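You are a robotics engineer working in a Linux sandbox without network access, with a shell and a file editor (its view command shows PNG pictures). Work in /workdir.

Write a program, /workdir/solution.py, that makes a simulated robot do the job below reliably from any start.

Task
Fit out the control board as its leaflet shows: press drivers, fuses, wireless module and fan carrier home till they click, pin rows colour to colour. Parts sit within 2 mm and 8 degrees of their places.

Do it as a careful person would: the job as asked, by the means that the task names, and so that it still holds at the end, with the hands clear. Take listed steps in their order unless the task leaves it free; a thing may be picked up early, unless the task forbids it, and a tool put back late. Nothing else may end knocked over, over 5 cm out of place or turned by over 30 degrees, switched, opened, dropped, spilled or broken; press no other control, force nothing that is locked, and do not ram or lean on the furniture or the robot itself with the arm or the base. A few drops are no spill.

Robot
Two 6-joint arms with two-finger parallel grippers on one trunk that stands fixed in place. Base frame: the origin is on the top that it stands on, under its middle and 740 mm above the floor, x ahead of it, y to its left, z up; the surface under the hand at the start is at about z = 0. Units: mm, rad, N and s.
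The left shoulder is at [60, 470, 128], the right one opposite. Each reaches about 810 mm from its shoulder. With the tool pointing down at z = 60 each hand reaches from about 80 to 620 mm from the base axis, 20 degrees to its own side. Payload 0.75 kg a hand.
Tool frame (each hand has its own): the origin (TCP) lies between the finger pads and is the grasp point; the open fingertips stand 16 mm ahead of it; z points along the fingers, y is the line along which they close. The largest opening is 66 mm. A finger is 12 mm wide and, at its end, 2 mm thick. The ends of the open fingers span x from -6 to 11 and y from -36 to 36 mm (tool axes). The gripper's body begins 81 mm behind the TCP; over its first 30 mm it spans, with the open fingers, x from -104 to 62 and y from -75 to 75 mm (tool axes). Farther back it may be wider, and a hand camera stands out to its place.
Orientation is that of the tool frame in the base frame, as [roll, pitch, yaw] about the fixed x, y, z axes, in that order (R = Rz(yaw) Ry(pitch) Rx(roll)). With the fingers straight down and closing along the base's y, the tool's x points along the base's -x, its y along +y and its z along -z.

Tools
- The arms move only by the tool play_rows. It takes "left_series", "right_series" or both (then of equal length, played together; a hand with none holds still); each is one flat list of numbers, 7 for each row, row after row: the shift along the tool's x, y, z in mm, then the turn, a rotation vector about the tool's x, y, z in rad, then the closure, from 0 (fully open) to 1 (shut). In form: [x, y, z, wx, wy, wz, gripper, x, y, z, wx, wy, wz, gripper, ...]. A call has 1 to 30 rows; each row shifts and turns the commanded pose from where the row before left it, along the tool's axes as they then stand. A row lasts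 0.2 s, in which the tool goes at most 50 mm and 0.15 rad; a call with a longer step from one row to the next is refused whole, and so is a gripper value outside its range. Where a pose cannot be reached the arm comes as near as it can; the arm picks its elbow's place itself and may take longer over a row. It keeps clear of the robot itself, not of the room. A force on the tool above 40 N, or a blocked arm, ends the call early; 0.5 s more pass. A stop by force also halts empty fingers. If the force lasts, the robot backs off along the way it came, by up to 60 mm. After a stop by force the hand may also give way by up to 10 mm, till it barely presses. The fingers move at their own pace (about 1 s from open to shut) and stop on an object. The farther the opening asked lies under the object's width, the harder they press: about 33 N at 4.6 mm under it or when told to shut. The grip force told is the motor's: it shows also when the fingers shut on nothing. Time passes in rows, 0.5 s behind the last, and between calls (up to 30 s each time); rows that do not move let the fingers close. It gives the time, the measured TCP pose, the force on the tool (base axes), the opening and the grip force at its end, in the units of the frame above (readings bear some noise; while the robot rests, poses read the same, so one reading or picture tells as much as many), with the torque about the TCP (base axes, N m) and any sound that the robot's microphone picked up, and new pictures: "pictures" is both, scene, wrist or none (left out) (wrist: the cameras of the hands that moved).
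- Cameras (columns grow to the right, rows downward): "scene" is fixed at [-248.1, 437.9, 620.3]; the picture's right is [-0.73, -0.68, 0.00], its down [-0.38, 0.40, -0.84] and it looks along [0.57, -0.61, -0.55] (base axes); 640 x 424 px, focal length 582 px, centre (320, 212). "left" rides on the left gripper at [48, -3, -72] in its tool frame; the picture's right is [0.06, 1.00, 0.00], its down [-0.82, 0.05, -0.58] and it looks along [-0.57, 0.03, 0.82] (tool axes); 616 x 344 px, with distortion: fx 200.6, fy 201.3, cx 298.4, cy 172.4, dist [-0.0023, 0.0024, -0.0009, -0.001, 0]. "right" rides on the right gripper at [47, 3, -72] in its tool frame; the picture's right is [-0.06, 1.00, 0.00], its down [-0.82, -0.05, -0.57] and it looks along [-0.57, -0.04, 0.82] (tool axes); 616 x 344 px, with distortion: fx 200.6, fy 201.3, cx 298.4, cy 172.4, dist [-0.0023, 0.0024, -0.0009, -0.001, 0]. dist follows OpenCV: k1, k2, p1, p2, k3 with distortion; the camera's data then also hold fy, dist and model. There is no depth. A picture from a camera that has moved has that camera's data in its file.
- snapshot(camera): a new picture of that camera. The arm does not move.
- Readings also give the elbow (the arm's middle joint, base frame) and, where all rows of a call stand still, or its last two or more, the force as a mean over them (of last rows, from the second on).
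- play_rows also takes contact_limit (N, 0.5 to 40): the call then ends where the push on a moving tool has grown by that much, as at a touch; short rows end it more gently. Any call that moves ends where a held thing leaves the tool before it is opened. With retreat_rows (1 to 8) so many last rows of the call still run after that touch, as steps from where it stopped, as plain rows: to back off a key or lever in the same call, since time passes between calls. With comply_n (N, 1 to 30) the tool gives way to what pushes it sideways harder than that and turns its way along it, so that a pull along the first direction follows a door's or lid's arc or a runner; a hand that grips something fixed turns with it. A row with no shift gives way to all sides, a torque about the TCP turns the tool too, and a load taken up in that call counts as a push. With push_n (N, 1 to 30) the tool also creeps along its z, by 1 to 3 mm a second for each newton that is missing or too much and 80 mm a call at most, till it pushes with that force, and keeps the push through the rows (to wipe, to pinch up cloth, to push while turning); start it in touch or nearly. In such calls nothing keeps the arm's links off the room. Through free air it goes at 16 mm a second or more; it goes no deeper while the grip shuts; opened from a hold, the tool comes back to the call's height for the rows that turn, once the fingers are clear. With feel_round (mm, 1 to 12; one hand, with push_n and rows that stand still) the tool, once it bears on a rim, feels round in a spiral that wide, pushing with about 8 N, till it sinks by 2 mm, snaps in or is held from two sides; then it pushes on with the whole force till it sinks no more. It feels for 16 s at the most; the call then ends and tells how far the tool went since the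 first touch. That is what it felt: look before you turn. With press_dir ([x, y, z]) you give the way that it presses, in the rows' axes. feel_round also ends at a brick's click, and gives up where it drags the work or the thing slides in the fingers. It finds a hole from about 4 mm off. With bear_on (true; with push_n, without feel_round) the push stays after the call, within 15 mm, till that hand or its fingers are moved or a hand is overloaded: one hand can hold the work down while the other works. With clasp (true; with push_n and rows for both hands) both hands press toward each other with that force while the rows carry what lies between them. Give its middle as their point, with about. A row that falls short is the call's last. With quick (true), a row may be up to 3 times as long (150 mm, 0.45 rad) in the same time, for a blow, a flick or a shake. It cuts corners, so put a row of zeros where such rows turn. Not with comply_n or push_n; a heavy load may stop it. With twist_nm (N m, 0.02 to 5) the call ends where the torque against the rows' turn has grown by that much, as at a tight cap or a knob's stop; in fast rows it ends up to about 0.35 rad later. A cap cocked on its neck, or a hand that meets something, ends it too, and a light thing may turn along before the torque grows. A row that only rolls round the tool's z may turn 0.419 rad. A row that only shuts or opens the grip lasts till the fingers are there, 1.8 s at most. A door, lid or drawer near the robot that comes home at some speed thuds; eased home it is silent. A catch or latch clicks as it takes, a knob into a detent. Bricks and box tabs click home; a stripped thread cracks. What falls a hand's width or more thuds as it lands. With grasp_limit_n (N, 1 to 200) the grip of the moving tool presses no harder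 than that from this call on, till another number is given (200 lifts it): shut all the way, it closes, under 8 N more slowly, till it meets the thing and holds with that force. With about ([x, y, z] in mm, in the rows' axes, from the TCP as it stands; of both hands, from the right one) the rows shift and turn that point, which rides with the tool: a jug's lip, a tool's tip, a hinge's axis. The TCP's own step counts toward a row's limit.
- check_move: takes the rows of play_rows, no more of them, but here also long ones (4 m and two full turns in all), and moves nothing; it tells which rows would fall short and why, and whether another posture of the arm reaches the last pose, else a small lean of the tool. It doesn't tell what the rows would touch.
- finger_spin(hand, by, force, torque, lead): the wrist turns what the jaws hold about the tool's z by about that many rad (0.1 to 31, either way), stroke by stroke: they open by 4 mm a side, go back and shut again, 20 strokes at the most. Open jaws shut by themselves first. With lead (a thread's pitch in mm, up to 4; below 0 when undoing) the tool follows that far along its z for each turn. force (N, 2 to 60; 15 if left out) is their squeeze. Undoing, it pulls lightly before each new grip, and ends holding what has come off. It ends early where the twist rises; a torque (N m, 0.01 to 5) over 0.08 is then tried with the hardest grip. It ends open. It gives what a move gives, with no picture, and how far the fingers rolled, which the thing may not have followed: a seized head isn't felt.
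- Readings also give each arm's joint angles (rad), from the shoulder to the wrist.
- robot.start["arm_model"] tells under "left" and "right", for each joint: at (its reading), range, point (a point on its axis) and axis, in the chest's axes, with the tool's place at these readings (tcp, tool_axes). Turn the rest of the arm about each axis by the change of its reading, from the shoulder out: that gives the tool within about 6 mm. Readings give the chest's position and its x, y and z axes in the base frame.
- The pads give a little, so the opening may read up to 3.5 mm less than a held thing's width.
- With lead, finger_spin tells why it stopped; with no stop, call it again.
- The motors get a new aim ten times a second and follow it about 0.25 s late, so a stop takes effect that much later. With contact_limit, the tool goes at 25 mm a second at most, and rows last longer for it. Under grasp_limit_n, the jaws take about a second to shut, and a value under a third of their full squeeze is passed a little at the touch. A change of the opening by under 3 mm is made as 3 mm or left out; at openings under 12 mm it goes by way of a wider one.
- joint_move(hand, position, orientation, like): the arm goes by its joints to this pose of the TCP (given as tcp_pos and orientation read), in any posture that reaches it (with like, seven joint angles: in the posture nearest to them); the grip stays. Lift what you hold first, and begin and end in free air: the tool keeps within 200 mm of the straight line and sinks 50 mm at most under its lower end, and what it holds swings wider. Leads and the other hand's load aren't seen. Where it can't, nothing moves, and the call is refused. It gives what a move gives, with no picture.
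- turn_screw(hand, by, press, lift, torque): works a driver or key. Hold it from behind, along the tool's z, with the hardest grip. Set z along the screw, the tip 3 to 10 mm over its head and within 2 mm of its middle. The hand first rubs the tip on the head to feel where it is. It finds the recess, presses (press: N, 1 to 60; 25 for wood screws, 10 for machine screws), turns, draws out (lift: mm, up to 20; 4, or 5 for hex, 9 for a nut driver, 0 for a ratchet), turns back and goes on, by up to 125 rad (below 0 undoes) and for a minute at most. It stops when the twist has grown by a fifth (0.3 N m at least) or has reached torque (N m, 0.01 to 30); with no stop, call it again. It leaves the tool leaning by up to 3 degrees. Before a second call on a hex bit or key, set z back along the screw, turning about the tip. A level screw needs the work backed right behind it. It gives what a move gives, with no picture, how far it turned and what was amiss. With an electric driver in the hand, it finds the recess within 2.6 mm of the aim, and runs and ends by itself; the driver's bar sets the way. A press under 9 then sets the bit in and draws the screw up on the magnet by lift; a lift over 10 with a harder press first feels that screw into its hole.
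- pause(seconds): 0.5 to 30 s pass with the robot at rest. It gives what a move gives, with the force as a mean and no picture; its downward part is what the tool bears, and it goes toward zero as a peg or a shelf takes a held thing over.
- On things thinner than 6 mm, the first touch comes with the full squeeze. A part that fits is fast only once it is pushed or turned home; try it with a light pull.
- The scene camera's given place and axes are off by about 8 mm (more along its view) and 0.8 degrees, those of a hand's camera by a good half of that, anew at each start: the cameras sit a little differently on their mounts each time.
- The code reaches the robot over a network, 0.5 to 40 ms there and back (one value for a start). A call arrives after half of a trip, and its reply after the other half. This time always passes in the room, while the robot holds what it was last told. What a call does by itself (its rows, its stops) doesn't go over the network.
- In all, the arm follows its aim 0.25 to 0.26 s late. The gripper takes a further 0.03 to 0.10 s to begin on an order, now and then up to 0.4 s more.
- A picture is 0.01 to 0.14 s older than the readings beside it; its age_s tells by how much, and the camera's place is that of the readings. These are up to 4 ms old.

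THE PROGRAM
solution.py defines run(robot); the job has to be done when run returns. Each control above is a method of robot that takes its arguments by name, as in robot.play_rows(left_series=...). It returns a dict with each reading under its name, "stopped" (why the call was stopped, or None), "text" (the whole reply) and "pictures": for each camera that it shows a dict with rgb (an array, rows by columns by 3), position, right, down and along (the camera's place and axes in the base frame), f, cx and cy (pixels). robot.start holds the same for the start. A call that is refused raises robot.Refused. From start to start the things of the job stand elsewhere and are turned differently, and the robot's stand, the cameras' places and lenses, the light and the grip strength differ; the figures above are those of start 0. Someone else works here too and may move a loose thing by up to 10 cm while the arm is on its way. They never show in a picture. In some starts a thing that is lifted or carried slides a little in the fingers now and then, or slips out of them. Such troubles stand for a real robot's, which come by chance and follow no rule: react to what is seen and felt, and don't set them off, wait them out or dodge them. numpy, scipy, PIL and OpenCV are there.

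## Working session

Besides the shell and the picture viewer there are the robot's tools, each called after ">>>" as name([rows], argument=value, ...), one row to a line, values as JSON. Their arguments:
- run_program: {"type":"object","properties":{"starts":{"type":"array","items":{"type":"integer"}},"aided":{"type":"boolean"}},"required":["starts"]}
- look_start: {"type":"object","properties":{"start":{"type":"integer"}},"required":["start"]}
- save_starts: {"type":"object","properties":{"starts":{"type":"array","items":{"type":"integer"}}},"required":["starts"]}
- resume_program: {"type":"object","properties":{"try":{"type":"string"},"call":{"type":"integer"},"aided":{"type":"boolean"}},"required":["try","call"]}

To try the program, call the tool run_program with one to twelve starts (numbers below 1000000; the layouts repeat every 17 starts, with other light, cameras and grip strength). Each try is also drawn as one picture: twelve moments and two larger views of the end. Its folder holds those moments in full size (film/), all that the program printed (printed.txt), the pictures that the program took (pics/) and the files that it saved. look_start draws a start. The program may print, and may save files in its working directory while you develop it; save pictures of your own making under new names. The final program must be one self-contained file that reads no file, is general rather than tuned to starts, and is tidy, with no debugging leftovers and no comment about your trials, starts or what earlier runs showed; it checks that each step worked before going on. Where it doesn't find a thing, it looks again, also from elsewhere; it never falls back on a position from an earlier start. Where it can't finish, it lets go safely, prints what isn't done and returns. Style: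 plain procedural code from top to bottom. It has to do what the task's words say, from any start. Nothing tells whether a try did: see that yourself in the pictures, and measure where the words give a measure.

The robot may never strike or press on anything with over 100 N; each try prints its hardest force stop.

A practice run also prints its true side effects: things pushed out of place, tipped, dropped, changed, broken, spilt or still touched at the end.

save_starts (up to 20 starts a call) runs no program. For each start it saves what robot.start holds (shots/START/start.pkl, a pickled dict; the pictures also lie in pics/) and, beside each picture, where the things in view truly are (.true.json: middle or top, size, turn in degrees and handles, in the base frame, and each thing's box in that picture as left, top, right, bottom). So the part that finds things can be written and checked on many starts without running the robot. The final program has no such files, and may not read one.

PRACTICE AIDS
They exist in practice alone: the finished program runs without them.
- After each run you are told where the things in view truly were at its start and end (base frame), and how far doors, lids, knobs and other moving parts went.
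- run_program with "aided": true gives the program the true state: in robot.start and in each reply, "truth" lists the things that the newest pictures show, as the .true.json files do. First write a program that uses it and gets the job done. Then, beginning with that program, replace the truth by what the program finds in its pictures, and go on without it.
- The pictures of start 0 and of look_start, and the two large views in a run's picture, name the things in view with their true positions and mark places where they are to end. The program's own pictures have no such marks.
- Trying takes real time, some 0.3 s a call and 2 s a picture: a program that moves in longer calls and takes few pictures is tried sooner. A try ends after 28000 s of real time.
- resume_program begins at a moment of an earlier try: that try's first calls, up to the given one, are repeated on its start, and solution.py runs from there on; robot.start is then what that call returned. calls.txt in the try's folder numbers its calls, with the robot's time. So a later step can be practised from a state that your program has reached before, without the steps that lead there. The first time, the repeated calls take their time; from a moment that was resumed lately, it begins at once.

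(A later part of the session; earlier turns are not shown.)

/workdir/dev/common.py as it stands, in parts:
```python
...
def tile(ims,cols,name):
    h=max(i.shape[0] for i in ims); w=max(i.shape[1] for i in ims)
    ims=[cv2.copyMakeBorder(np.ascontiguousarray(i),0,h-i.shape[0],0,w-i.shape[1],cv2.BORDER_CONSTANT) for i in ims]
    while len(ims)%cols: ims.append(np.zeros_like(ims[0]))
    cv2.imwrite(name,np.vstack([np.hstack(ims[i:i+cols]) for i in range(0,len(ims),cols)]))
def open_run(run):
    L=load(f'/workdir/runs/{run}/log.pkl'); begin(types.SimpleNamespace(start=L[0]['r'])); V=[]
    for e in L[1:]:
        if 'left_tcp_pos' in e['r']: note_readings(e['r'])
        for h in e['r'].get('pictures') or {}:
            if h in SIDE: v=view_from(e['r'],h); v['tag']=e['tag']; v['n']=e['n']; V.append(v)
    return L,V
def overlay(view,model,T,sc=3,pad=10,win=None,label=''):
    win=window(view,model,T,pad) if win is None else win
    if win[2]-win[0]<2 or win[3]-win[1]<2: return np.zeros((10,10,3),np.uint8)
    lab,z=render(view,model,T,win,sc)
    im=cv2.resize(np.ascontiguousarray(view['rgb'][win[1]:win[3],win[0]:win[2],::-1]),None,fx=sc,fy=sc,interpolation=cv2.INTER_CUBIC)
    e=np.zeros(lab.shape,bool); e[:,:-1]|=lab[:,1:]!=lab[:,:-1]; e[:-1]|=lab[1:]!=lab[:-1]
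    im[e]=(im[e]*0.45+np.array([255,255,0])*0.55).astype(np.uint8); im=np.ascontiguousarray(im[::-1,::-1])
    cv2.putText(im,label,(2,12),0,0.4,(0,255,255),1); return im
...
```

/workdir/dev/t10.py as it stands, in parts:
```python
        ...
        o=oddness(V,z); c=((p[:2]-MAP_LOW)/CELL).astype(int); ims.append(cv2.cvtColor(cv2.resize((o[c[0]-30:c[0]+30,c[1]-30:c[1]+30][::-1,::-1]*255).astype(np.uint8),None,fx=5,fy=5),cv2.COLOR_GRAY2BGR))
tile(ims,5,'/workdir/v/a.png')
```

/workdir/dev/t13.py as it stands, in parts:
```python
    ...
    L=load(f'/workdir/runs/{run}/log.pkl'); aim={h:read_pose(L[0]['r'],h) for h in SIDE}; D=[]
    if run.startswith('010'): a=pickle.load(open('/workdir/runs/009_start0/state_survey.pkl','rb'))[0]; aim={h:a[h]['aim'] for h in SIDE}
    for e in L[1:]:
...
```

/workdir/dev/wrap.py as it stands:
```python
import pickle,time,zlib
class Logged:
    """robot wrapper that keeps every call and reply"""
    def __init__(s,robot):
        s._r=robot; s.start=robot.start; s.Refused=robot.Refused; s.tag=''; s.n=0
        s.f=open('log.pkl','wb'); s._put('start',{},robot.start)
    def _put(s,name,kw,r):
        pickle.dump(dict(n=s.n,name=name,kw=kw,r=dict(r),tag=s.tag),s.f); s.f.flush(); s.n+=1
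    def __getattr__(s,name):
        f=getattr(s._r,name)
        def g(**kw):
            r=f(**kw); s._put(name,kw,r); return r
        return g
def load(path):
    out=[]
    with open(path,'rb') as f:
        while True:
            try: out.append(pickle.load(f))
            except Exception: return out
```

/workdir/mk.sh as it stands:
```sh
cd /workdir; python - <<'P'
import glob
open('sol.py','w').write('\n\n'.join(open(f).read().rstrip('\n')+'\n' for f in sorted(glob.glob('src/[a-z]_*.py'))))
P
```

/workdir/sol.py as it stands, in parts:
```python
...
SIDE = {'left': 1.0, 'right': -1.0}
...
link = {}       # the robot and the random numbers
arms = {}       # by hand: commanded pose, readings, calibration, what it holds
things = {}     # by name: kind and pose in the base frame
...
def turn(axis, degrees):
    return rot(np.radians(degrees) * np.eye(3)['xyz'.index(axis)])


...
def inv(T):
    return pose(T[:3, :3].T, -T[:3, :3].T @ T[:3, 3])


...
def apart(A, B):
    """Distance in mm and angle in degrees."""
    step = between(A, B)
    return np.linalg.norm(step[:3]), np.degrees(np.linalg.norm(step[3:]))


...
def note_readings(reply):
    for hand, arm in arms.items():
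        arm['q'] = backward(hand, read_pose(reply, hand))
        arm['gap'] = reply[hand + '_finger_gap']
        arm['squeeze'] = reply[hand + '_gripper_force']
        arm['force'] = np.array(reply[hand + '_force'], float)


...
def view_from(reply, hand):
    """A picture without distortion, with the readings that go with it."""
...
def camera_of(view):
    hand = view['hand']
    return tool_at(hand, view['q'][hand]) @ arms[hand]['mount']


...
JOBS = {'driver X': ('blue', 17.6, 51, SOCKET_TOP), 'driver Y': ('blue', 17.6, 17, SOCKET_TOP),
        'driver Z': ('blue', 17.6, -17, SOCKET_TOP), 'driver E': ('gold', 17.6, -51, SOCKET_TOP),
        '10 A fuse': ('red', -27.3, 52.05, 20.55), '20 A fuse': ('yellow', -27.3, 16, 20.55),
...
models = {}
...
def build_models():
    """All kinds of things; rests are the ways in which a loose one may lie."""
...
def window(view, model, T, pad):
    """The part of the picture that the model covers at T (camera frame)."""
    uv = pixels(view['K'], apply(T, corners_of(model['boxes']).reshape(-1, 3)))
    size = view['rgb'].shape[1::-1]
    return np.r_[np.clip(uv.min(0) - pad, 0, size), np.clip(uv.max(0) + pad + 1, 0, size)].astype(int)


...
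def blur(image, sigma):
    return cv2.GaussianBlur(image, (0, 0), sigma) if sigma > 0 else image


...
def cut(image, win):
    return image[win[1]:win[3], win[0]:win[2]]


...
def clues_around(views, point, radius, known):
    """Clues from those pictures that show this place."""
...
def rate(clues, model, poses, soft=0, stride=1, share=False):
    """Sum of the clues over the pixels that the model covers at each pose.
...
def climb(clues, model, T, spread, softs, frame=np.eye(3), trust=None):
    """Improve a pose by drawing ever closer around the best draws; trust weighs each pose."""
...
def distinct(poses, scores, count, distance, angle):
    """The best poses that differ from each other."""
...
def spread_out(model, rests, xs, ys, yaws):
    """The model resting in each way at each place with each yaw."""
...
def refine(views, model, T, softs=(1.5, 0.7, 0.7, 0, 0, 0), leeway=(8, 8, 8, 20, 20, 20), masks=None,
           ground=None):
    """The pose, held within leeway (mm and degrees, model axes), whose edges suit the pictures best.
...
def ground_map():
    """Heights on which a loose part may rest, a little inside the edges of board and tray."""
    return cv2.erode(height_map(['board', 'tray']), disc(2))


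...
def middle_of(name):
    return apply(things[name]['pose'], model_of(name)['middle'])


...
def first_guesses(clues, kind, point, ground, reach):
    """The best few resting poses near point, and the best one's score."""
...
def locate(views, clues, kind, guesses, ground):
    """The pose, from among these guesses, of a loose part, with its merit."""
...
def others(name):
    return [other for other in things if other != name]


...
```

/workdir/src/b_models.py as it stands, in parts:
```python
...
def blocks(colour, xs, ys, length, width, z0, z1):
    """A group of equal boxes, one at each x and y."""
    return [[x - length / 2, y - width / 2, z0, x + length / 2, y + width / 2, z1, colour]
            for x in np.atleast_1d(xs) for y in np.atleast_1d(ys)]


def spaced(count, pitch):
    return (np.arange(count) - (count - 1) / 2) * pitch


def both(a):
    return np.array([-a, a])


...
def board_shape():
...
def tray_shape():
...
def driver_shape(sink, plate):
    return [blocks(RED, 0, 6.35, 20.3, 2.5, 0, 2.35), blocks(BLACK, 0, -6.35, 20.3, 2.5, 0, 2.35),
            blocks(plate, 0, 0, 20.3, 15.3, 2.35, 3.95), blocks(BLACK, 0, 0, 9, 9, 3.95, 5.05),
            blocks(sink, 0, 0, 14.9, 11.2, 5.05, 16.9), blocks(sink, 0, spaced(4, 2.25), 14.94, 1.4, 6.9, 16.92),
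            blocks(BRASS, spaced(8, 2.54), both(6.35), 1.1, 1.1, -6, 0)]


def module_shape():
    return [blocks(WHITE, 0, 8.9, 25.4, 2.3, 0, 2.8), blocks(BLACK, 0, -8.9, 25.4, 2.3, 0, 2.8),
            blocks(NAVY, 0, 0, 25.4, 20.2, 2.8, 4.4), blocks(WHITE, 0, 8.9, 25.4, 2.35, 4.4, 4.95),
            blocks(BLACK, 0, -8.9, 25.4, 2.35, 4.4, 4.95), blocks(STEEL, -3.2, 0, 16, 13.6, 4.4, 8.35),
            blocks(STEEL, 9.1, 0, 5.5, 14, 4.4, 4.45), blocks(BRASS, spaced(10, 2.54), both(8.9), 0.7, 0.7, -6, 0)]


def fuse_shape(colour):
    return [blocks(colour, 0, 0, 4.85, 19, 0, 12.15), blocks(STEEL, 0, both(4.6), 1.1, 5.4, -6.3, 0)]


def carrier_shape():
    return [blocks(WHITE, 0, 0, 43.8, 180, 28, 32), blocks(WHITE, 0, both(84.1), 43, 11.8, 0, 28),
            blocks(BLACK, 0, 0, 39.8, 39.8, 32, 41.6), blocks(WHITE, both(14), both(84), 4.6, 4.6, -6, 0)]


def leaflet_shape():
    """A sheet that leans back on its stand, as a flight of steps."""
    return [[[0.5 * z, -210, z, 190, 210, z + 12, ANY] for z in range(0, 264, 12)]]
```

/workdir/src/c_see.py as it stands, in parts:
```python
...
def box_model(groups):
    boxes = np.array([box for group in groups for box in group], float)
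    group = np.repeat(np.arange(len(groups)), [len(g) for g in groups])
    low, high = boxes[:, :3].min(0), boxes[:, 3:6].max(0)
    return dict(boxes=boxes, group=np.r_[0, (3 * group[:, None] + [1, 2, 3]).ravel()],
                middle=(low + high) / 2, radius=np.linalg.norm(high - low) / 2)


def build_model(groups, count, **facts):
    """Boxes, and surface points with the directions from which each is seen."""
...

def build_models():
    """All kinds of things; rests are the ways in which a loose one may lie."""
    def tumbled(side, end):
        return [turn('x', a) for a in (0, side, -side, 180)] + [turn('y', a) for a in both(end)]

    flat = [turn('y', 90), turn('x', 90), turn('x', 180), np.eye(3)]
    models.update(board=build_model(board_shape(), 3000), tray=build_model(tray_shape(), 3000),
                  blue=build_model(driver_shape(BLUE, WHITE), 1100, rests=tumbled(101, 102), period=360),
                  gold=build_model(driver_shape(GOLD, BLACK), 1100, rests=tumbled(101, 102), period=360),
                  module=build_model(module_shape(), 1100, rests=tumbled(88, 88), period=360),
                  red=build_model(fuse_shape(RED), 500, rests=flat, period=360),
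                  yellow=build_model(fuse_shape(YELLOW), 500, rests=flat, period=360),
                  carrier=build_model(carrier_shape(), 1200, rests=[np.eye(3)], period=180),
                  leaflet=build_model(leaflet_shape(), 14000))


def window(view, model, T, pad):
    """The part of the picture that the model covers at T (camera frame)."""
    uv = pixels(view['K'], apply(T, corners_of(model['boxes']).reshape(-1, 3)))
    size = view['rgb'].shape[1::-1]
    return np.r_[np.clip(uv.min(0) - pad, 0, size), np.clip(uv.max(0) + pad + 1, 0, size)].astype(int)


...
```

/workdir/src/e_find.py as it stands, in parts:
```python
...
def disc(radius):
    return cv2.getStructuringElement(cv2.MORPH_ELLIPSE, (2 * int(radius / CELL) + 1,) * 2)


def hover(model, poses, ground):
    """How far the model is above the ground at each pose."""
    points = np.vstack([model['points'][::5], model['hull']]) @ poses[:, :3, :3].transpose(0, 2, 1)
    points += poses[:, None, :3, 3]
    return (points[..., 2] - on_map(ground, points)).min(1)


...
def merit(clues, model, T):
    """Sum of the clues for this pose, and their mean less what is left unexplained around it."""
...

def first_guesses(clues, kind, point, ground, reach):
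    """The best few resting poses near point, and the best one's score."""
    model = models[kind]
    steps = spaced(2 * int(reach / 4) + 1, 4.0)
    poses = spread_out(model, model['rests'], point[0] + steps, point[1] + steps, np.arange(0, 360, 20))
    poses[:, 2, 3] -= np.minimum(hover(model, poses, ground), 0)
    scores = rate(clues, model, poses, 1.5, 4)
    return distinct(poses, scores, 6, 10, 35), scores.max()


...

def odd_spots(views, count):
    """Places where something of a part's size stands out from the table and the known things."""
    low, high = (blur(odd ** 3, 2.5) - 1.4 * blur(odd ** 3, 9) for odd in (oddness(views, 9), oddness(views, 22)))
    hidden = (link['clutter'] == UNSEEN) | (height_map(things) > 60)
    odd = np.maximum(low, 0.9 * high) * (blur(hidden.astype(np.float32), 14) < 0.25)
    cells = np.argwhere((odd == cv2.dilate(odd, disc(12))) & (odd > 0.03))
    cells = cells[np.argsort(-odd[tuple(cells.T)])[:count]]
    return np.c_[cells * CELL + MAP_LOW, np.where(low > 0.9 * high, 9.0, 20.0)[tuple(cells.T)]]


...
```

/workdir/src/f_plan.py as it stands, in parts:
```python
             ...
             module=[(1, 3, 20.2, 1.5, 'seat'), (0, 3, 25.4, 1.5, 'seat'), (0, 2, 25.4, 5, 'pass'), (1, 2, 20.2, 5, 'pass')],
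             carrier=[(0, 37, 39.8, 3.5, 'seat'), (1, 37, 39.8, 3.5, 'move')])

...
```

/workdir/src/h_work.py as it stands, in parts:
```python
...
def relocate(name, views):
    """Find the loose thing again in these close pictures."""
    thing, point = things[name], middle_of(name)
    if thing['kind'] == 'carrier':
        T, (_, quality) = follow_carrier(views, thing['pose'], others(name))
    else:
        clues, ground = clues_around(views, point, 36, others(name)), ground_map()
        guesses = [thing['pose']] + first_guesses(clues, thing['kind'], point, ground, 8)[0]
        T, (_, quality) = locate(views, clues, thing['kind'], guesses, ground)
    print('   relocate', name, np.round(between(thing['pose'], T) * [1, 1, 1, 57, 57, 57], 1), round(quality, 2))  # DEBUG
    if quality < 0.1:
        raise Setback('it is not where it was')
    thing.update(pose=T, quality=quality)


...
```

```bash
cd /workdir; cat > dev/t18.py <<'P'
from common import *
build_models()
L,V=open_run('015_start0'); a,t,c,n=pickle.load(open('/workdir/runs/009_start0/state_survey.pkl','rb')); arms.update(a); things.update(t); link['clutter']=c
name='driver E'; model=models['gold']; ims=[]
print([v['n'] for v in V])
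for ns,point in (([17],middle_of(name)),([17,18],middle_of(name)),([31],[180,-18,7.]),([32],[180,-18,7.])):
    views=[v for v in V if v['n'] in ns]
    if not views: continue
    point=np.array(point); clues,ground=clues_around(views,point,36,others(name)),ground_map()
    G=first_guesses(clues,'gold',point,ground,8)[0]; out=[]
    for g in G:
        T,m=locate(views,clues,'gold',[g],ground)
        if all(apart(T,U)[1]>20 for U,_ in out): out.append((T,m))
    out.sort(key=lambda e:-e[1][0])
    for T,m in out[:3]:
        print(ns,np.round(m,2),T[2,:3]); v=views[-1]; ims.append(overlay(v,model,inv(camera_of(v))@T,5,label='%s %.0f %.2f'%(ns,*m)))
    v=views[-1]; w=window(v,model,inv(camera_of(v))@T,10); ims.append(cv2.resize(cut(v['rgb'],w)[::-1,::-1,::-1].copy(),None,fx=5,fy=5,interpolation=cv2.INTER_CUBIC))
tile(ims,4,'/workdir/v/a.png')
P
python dev/t18.py
```

```text
Traceback (most recent call last):
  File "/workdir/dev/t18.py", line 3, in <module>
    L,V=open_run('015_start0'); a,t,c,n=pickle.load(open('/workdir/runs/009_start0/state_survey.pkl','rb')); arms.update(a); things.update(t); link['clutter']=c
        ~~~~~~~~^^^^^^^^^^^^^^
  File "/workdir/dev/common.py", line 14, in open_run
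    L=load(f'/workdir/runs/{run}/log.pkl'); begin(types.SimpleNamespace(start=L[0]['r'])); V=[]
                                            ~~~~~^^^^^^^^^^^^^^^^^^^^^^^^^^^^^^^^^^^^^^^^
  File "/workdir/sol.py", line 325, in begin
    picture, tool = robot.start['pictures'][hand], read_pose(robot.start, hand)
                    ~~~~~~~~~~~~~~~~~~~~~~~^^^^^^
KeyError: 'left'
```

```bash
cd /workdir; cat >> dev/common.py <<'P'
def open_resumed(run,state):
    L=load(f'/workdir/runs/{run}/log.pkl'); a,t,c,n=pickle.load(open(state,'rb')); arms.update(a); things.clear(); things.update(t); link.update(clutter=c,random=np.random.default_rng(0)); V=[]
    for e in L[1:]:
        if 'left_tcp_pos' in e['r']: note_readings(e['r'])
        for h in e['r'].get('pictures') or {}:
            if h in SIDE: v=view_from(e['r'],h); v['tag']=e['tag']; v['n']=e['n']; V.append(v)
    return L,V
P
sed -i "3s#.*#L,V=open_resumed('015_start0','/workdir/runs/009_start0/state_survey.pkl')#" dev/t18.py; python dev/t18.py
```

```text
[1, 2, 9, 10, 11, 16, 17, 18, 23, 31, 33, 34, 41, 42, 43, 44, 48, 49, 52, 53, 61, 62, 63, 67, 68, 69, 79, 80, 90, 91]
[17] [600.66   0.64] [-0.96  0.24 -0.15]
[17] [593.65   0.69] [ 0.95 -0.23 -0.21]
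[17] [586.07   0.62] [ 0.94  0.32 -0.15]
[17, 18] [1526.36    0.64] [ 0.03 -1.   -0.09]
[17, 18] [1380.71    0.55] [-0.03  1.   -0.08]
[17, 18] [1245.02    0.64] [ 0.99  0.02 -0.17]
[31] [965.45   0.62] [ 0.93 -0.31 -0.19]
[31] [933.1   0.6] [-0.92 -0.31 -0.22]
[31] [927.41   0.64] [-0.   -0.99 -0.11]
```

View /workdir/v/a.png

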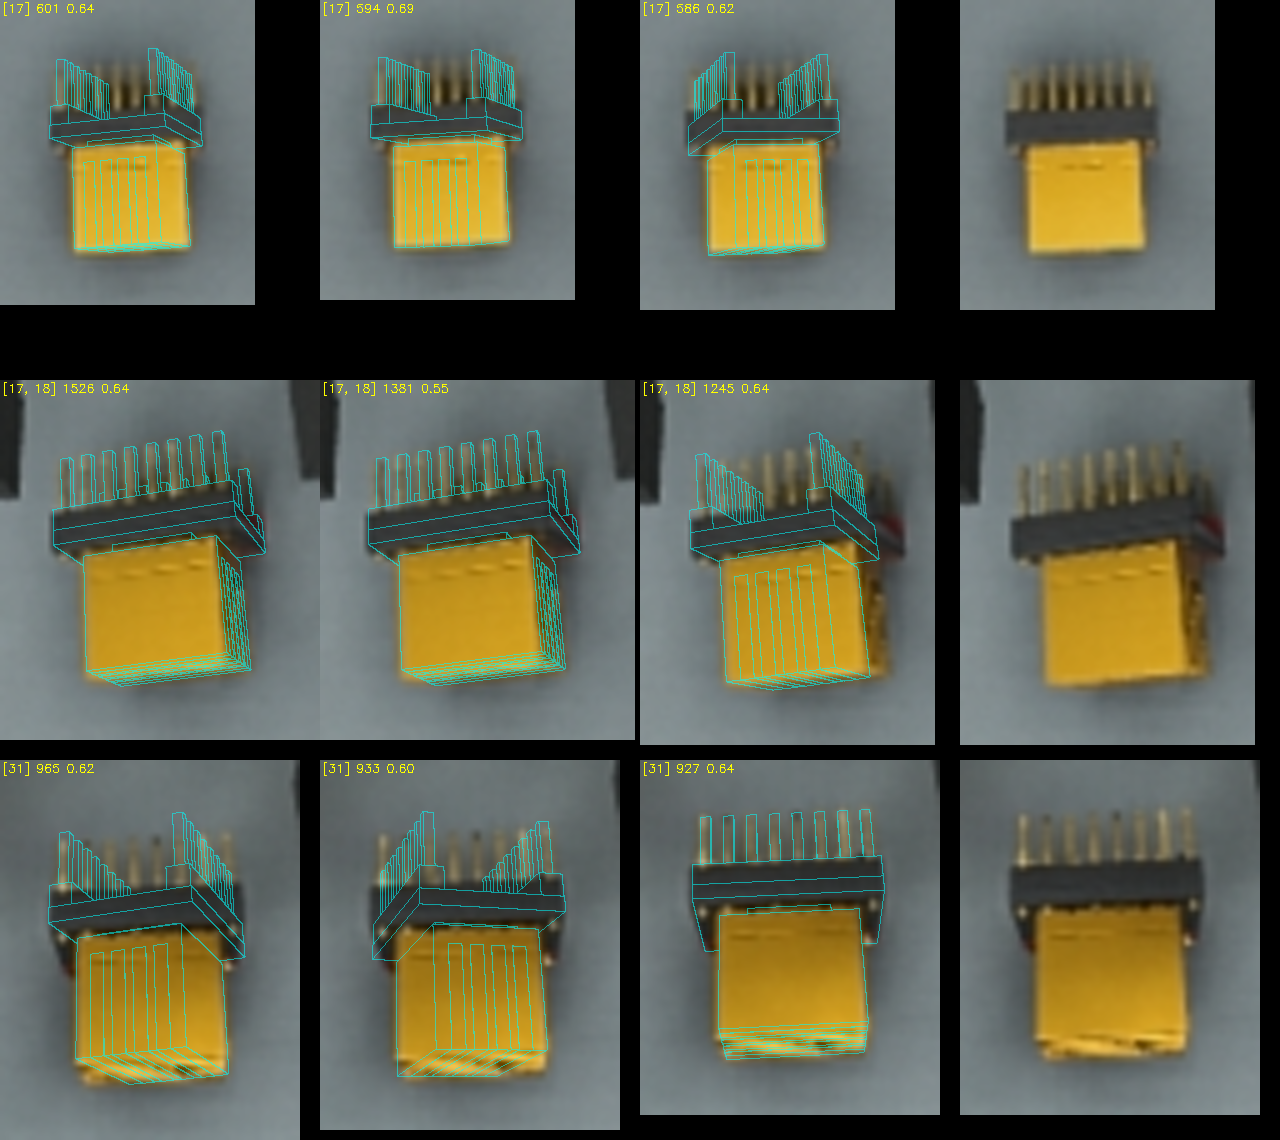

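```bash
cd /workdir; python - <<'P'
s=open('src/b_models.py').read()
s=s.replace("""    return [blocks(WHITE, 0, 0, 43.8, 180, 28, 32), blocks(WHITE, 0, both(84.1), 43, 11.8, 0, 28),
            blocks(BLACK, 0, 0, 39.8, 39.8, 32, 41.6), blocks(WHITE, both(14), both(84), 4.6, 4.6, -6, 0)]""",
"""    return [blocks(WHITE, 0, 0, 43.8, 180, 26, 30), blocks(WHITE, 0, both(84.1), 43, 11.8, 0, 26),
            blocks(BLACK, 0, 0, 39.8, 39.8, 30, 39.6), blocks(WHITE, both(14), both(84), 4.6, 4.6, -8, 0)]""")
open('src/b_models.py','w').write(s)
s=open('src/f_plan.py').read()
s=s.replace("carrier=[(0, 37, 39.8, 3.5, 'seat'), (1, 37, 39.8, 3.5, 'move')]","carrier=[(0, 35, 39.8, 3.5, 'seat'), (1, 35, 39.8, 3.5, 'move')]")
open('src/f_plan.py','w').write(s)

s=open('src/c_see.py').read()
a=s.index('def build_models'); b=s.index('def window')
s=s[:a]+'''def build_models():
    """All kinds of things; rests are the ways in which a loose one may lie, each with its odds."""
    def tumbled(side, end, odds):
        return dict(rests=[turn('x', a) for a in (0, side, -side, 180)] + [turn('y', a) for a in both(end)], odds=odds)

    driver = tumbled(101, 102, [0.97, 1, 1, 0.97, 0.9, 0.9])
    fuse = dict(rests=[turn('y', 90), turn('y', -90), turn('x', 90), turn('x', -90), turn('x', 180), np.eye(3)],
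                odds=[1, 1, 0.9, 0.9, 0.9, 0.85])
    models.update(board=build_model(board_shape(), 3000), tray=build_model(tray_shape(), 3000),
                  blue=build_model(driver_shape(BLUE, WHITE), 1100, **driver),
                  gold=build_model(driver_shape(GOLD, BLACK), 1100, **driver),
                  module=build_model(module_shape(), 1100, **tumbled(88, 88, [1, 0.9, 0.9, 0.95, 0.85, 0.85])),
                  red=build_model(fuse_shape(RED), 500, **fuse), yellow=build_model(fuse_shape(YELLOW), 500, **fuse),
                  carrier=build_model(carrier_shape(), 1200, rests=[np.eye(3)]),
                  leaflet=build_model(leaflet_shape(), 14000))


'''+s[b:]
s=s.replace("""middle=(low + high) / 2, radius=np.linalg.norm(high - low) / 2)""","""middle=(low + high) / 2, radius=np.linalg.norm(high - low) / 2, pins=-low[2])""")
open('src/c_see.py','w').write(s)

s=open('src/e_find.py').read()
a=s.index('def first_guesses'); b=s.index('def odd_spots')
s=s[:a]+'''def odds_of(model, poses):
    """A factor up to 1 for each pose, the lower the less it is like a way in which the part rests."""
    off = np.degrees(np.arccos(np.clip(poses[:, 2, :3] @ np.array(model['rests'])[:, 2].T, -1, 1)))
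    return (model['odds'] - 0.008 * np.minimum(off, 15)).max(1) if len(poses) else off


def first_guesses(clues, kind, point, ground, reach):
    """The best few resting poses near point, and the best one's score."""
    model = models[kind]
    steps = spaced(2 * int(reach / 4) + 1, 4.0)
    poses = spread_out(model, model['rests'], point[0] + steps, point[1] + steps, np.arange(0, 360, 20))
    poses[:, 2, 3] -= np.minimum(hover(model, poses, ground), 0)
    scores = rate(clues, model, poses, 1.5, 4) * odds_of(model, poses)
    return distinct(poses, scores, 6, 10, 35), scores.max()


def locate(views, clues, kind, guesses, ground, before=None):
    """The pose of a loose part, with its merit: from among these guesses or, rather, near where it was before."""
    def resting(poses):
        return -np.minimum((hover(model, poses, ground) / 0.8) ** 2, 25)

    def likely(poses):
        return resting(poses) / 2 + 100 * odds_of(model, poses)

    model, known = models[kind], [] if before is None else [before]
    found = np.array([climb(clues, model, T, [2, 2, 1.5, 8, 8, 10], [1.5] * 3 + [0] * 3, trust=likely) for T in guesses])
    found = [climb(clues, model, T, [1, 1, 1, 5, 5, 5], [0] * 5, trust=resting)
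             for T in distinct(found, rate(clues, model, found) * odds_of(model, found), 3, 4, 20) + known]
    found = np.array([refine(views, model, T, ground=ground) for T in found])
    merits = np.array([merit(clues, model, T) for T in found])
    odds = odds_of(model, found) + resting(found) / 200
    odds += [0.06 * any(apart(T, U)[1] < 20 for U in known) for T in found]
    best = (merits[:, 0] * odds).argmax()
    return found[best], merits[best]


'''+s[b:]
s=s.replace("""    return (model['odds'] - 0.008 * np.minimum(off, 15)).max(1) if len(poses) else off
""","""    return np.array(model['odds'])[off.argmin(1)] - 0.008 * np.minimum(off.min(1), 15)
""")
open('src/e_find.py','w').write(s)
s=open('src/h_work.py').read()
s=s.replace("""        guesses = [thing['pose']] + first_guesses(clues, thing['kind'], point, ground, 8)[0]
        T, (_, quality) = locate(views, clues, thing['kind'], guesses, ground)""","""        guesses = first_guesses(clues, thing['kind'], point, ground, 8)[0]
        T, (_, quality) = locate(views, clues, thing['kind'], guesses, ground, thing['pose'])""")
open('src/h_work.py','w').write(s)
P
sh mk.sh; sed -i "s/for g in G:/for g in [0]:/; s/locate(views,clues,'gold',\[g\],ground)/locate(views,clues,'gold',G,ground)/" dev/t18.py; python dev/t18.py; (python dev/t9.py 007_start0 007_start3 008_start4 008_start5 008_start6 > v/o1.txt &  python dev/t9.py 008_start8 008_start9 008_start13 008_start14 008_start16 > v/o2.txt; wait); cat v/o1.txt v/o2.txt | sed 's/leaflet:[^|]*|//g'
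```

```text
[1, 2, 9, 10, 11, 16, 17, 18, 23, 31, 33, 34, 41, 42, 43, 44, 48, 49, 52, 53, 61, 62, 63, 67, 68, 69, 79, 80, 90, 91]
[17] [551.62   0.61] [-0.01 -1.   -0.07]
[17, 18] [1524.74    0.64] [ 0.03 -1.   -0.09]
[31] [940.01   0.64] [-0.01 -1.   -0.09]
007_start0 1.3 1.5 9.2 0.3 missing []
      carrier:fan 2 t1/0 q0.78 | yellow:yel 2 t91/90 q0.61 | blue:blu 2 t101/101 q0.50 | gold:gol 3 t102/101 q0.45 | blue:blu 3 t101/101 q0.45 | red:red 3 t90/90 q0.57 | module:wir 4 t2/0 q0.40 | blue:blu 2 t176/180 q0.42
007_start3 1.5 1.5 8.4 0.4 missing ['20 A fuse']
      carrier:fan 8 t1/0 q0.80 | gold:gol 8 t100/101 q0.53 | red:red 7 t91/90 q0.68 | blue:blu 8 t104/101 q0.52 | blue:blu 7 t104/101 q0.48 | blue:blu 8 t103/101 q0.47 | module:wir 9 t16/18 q0.26
008_start4 1.5 1.5 10.5 0.4 missing []
      carrier:fan 3 t2/0 q0.36 | red:red 3 t81/98 q0.61 | gold:gol 4 t105/101 q0.47 | yellow:yel 4 t84/90 q0.57 | blue:blu 4 t103/101 q0.38 | module:wir 5 t1/0 q0.29 | blue:blu 4 t104/101 q0.33 | blue:spa 19 t178/0 q0.23
008_start5 1.4 1.4 8.2 0.4 missing []
      carrier:fan 5 t1/0 q0.79 | red:red 4 t89/90 q0.71 | blue:blu 4 t98/101 q0.53 | blue:blu 3 t105/101 q0.51 | gold:gol 4 t101/101 q0.48 | yellow:yel 1 t90/90 q0.42 | module:wir 5 t2/0 q0.32 | blue:blu 3 t102/101 q0.24
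008_start6 1.4 1.7 9.7 0.3 missing []
      carrier:fan 3 t1/0 q0.79 | gold:gol 5 t101/101 q0.51 | blue:blu 5 t101/101 q0.55 | yellow:yel 6 t85/90 q0.62 | blue:blu 5 t102/101 q0.51 | red:red 6 t96/97 q0.61 | module:wir 4 t2/0 q0.37 | blue:blu 6 t103/101 q0.42
mem 236.12
008_start8 1.4 1.4 9.3 0.3 missing []
      carrier:fan 12 t0/0 q0.77 | red:red 9 t88/90 q0.69 | yellow:yel 10 t90/90 q0.57 | gold:gol 8 t102/101 q0.49 | blue:blu 7 t102/101 q0.47 | module:wir 9 t2/0 q0.36 | blue:blu 8 t105/101 q0.42 | blue:spa 18 t168/0 q0.28
008_start9 1.5 1.5 8.5 0.4 missing []
      carrier:fan 7 t1/0 q0.48 | blue:blu 5 t103/101 q0.47 | blue:blu 5 t101/101 q0.43 | blue:blu 6 t103/101 q0.45 | gold:gol 5 t118/118 q0.33 | red:red 6 t91/90 q0.27 | module:spa 18 t38/0 q0.13 | yellow:yel 5 t87/90 q0.24
008_start13 1.5 1.6 9.0 0.4 missing []
      carrier:fan 2 t1/0 q0.78 | red:red 2 t89/90 q0.69 | blue:blu 2 t103/101 q0.50 | blue:blu 3 t102/101 q0.44 | blue:spa 20 t167/0 q0.32 | module:wir 1 t14/13 q0.30 | gold:gol 2 t101/101 q0.35 | yellow:yel 2 t89/90 q0.24
008_start14 1.5 1.2 10.0 0.4 missing []
      carrier:fan 7 t1/0 q0.72 | blue:blu 4 t101/101 q0.49 | blue:blu 5 t97/101 q0.55 | yellow:yel 4 t93/90 q0.57 | blue:blu 5 t102/101 q0.41 | red:red 4 t90/90 q0.60 | module:wir 3 t0/0 q0.27 | gold:gol 3 t13/13 q0.26
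008_start16 1.6 1.8 9.5 0.3 missing []
      carrier:fan 1 t1/0 q0.60 | gold:gol 2 t103/101 q0.56 | blue:blu 2 t101/101 q0.56 | red:red 1 t87/90 q0.63 | blue:blu 1 t101/101 q0.44 | yellow:yel 0 t93/90 q0.54 | blue:blu 1 t102/101 q0.42 | module:wir 3 t3/0 q0.29
mem 235.28
```

```bash
cd /workdir; python - <<'P'
s=open('src/e_find.py').read()
s=s.replace("""    odd = np.maximum(low, 0.9 * high) * (blur(hidden.astype(np.float32), 14) < 0.25)
""","""    bulky = cv2.morphologyEx(link['clutter'], cv2.MORPH_OPEN, disc(20)) > 0
    odd = np.maximum(low, 0.9 * high) * (blur(hidden.astype(np.float32), 14) < 0.25) * ~bulky
""")
open('src/e_find.py','w').write(s)
P
sh mk.sh; python dev/t9.py 007_start3 008_start4 008_start8 008_start9 008_start13 008_start16 | sed 's/leaflet:[^|]*|//g'
```

```text
007_start3 1.5 1.5 7.6 0.3 missing ['20 A fuse']
      carrier:fan 8 t1/0 q0.80 | gold:gol 8 t100/101 q0.53 | red:red 7 t91/90 q0.68 | blue:blu 8 t104/101 q0.52 | blue:blu 7 t104/101 q0.48 | blue:blu 8 t103/101 q0.47 | module:wir 9 t16/18 q0.26
008_start4 1.3 1.3 7.6 0.3 missing []
      carrier:fan 3 t2/0 q0.36 | red:red 3 t81/98 q0.61 | gold:gol 4 t105/101 q0.47 | yellow:yel 4 t84/90 q0.57 | blue:blu 4 t103/101 q0.38 | module:wir 5 t1/0 q0.29 | blue:blu 4 t104/101 q0.33 | blue:blu 3 t96/102 q0.33
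008_start8 1.2 1.3 6.5 0.3 missing []
      carrier:fan 12 t0/0 q0.77 | red:red 9 t88/90 q0.69 | yellow:yel 10 t90/90 q0.57 | gold:gol 8 t102/101 q0.49 | blue:blu 7 t102/101 q0.47 | module:wir 9 t2/0 q0.36 | blue:blu 8 t105/101 q0.42 | blue:blu 8 t109/107 q0.26
008_start9 1.3 1.5 6.8 0.3 missing []
      carrier:fan 7 t1/0 q0.48 | blue:blu 5 t103/101 q0.47 | blue:blu 5 t101/101 q0.43 | blue:blu 6 t103/101 q0.45 | gold:gol 5 t118/118 q0.33 | red:red 6 t91/90 q0.27 | yellow:yel 5 t87/90 q0.24 | module:wir 6 t5/0 q0.12
008_start13 1.3 1.4 6.6 0.3 missing []
      carrier:fan 2 t1/0 q0.78 | red:red 2 t89/90 q0.69 | blue:blu 2 t103/101 q0.50 | blue:blu 3 t102/101 q0.44 | module:wir 1 t14/13 q0.30 | gold:gol 2 t101/101 q0.35 | blue:blu 2 t103/101 q0.36 | yellow:yel 2 t89/90 q0.24
008_start16 1.3 1.4 8.8 0.4 missing []
      carrier:fan 1 t1/0 q0.60 | gold:gol 2 t103/101 q0.56 | blue:blu 2 t101/101 q0.56 | red:red 1 t87/90 q0.63 | blue:blu 1 t101/101 q0.44 | yellow:yel 0 t93/90 q0.54 | blue:blu 1 t102/101 q0.42 | module:wir 3 t3/0 q0.29
mem 237.716
```

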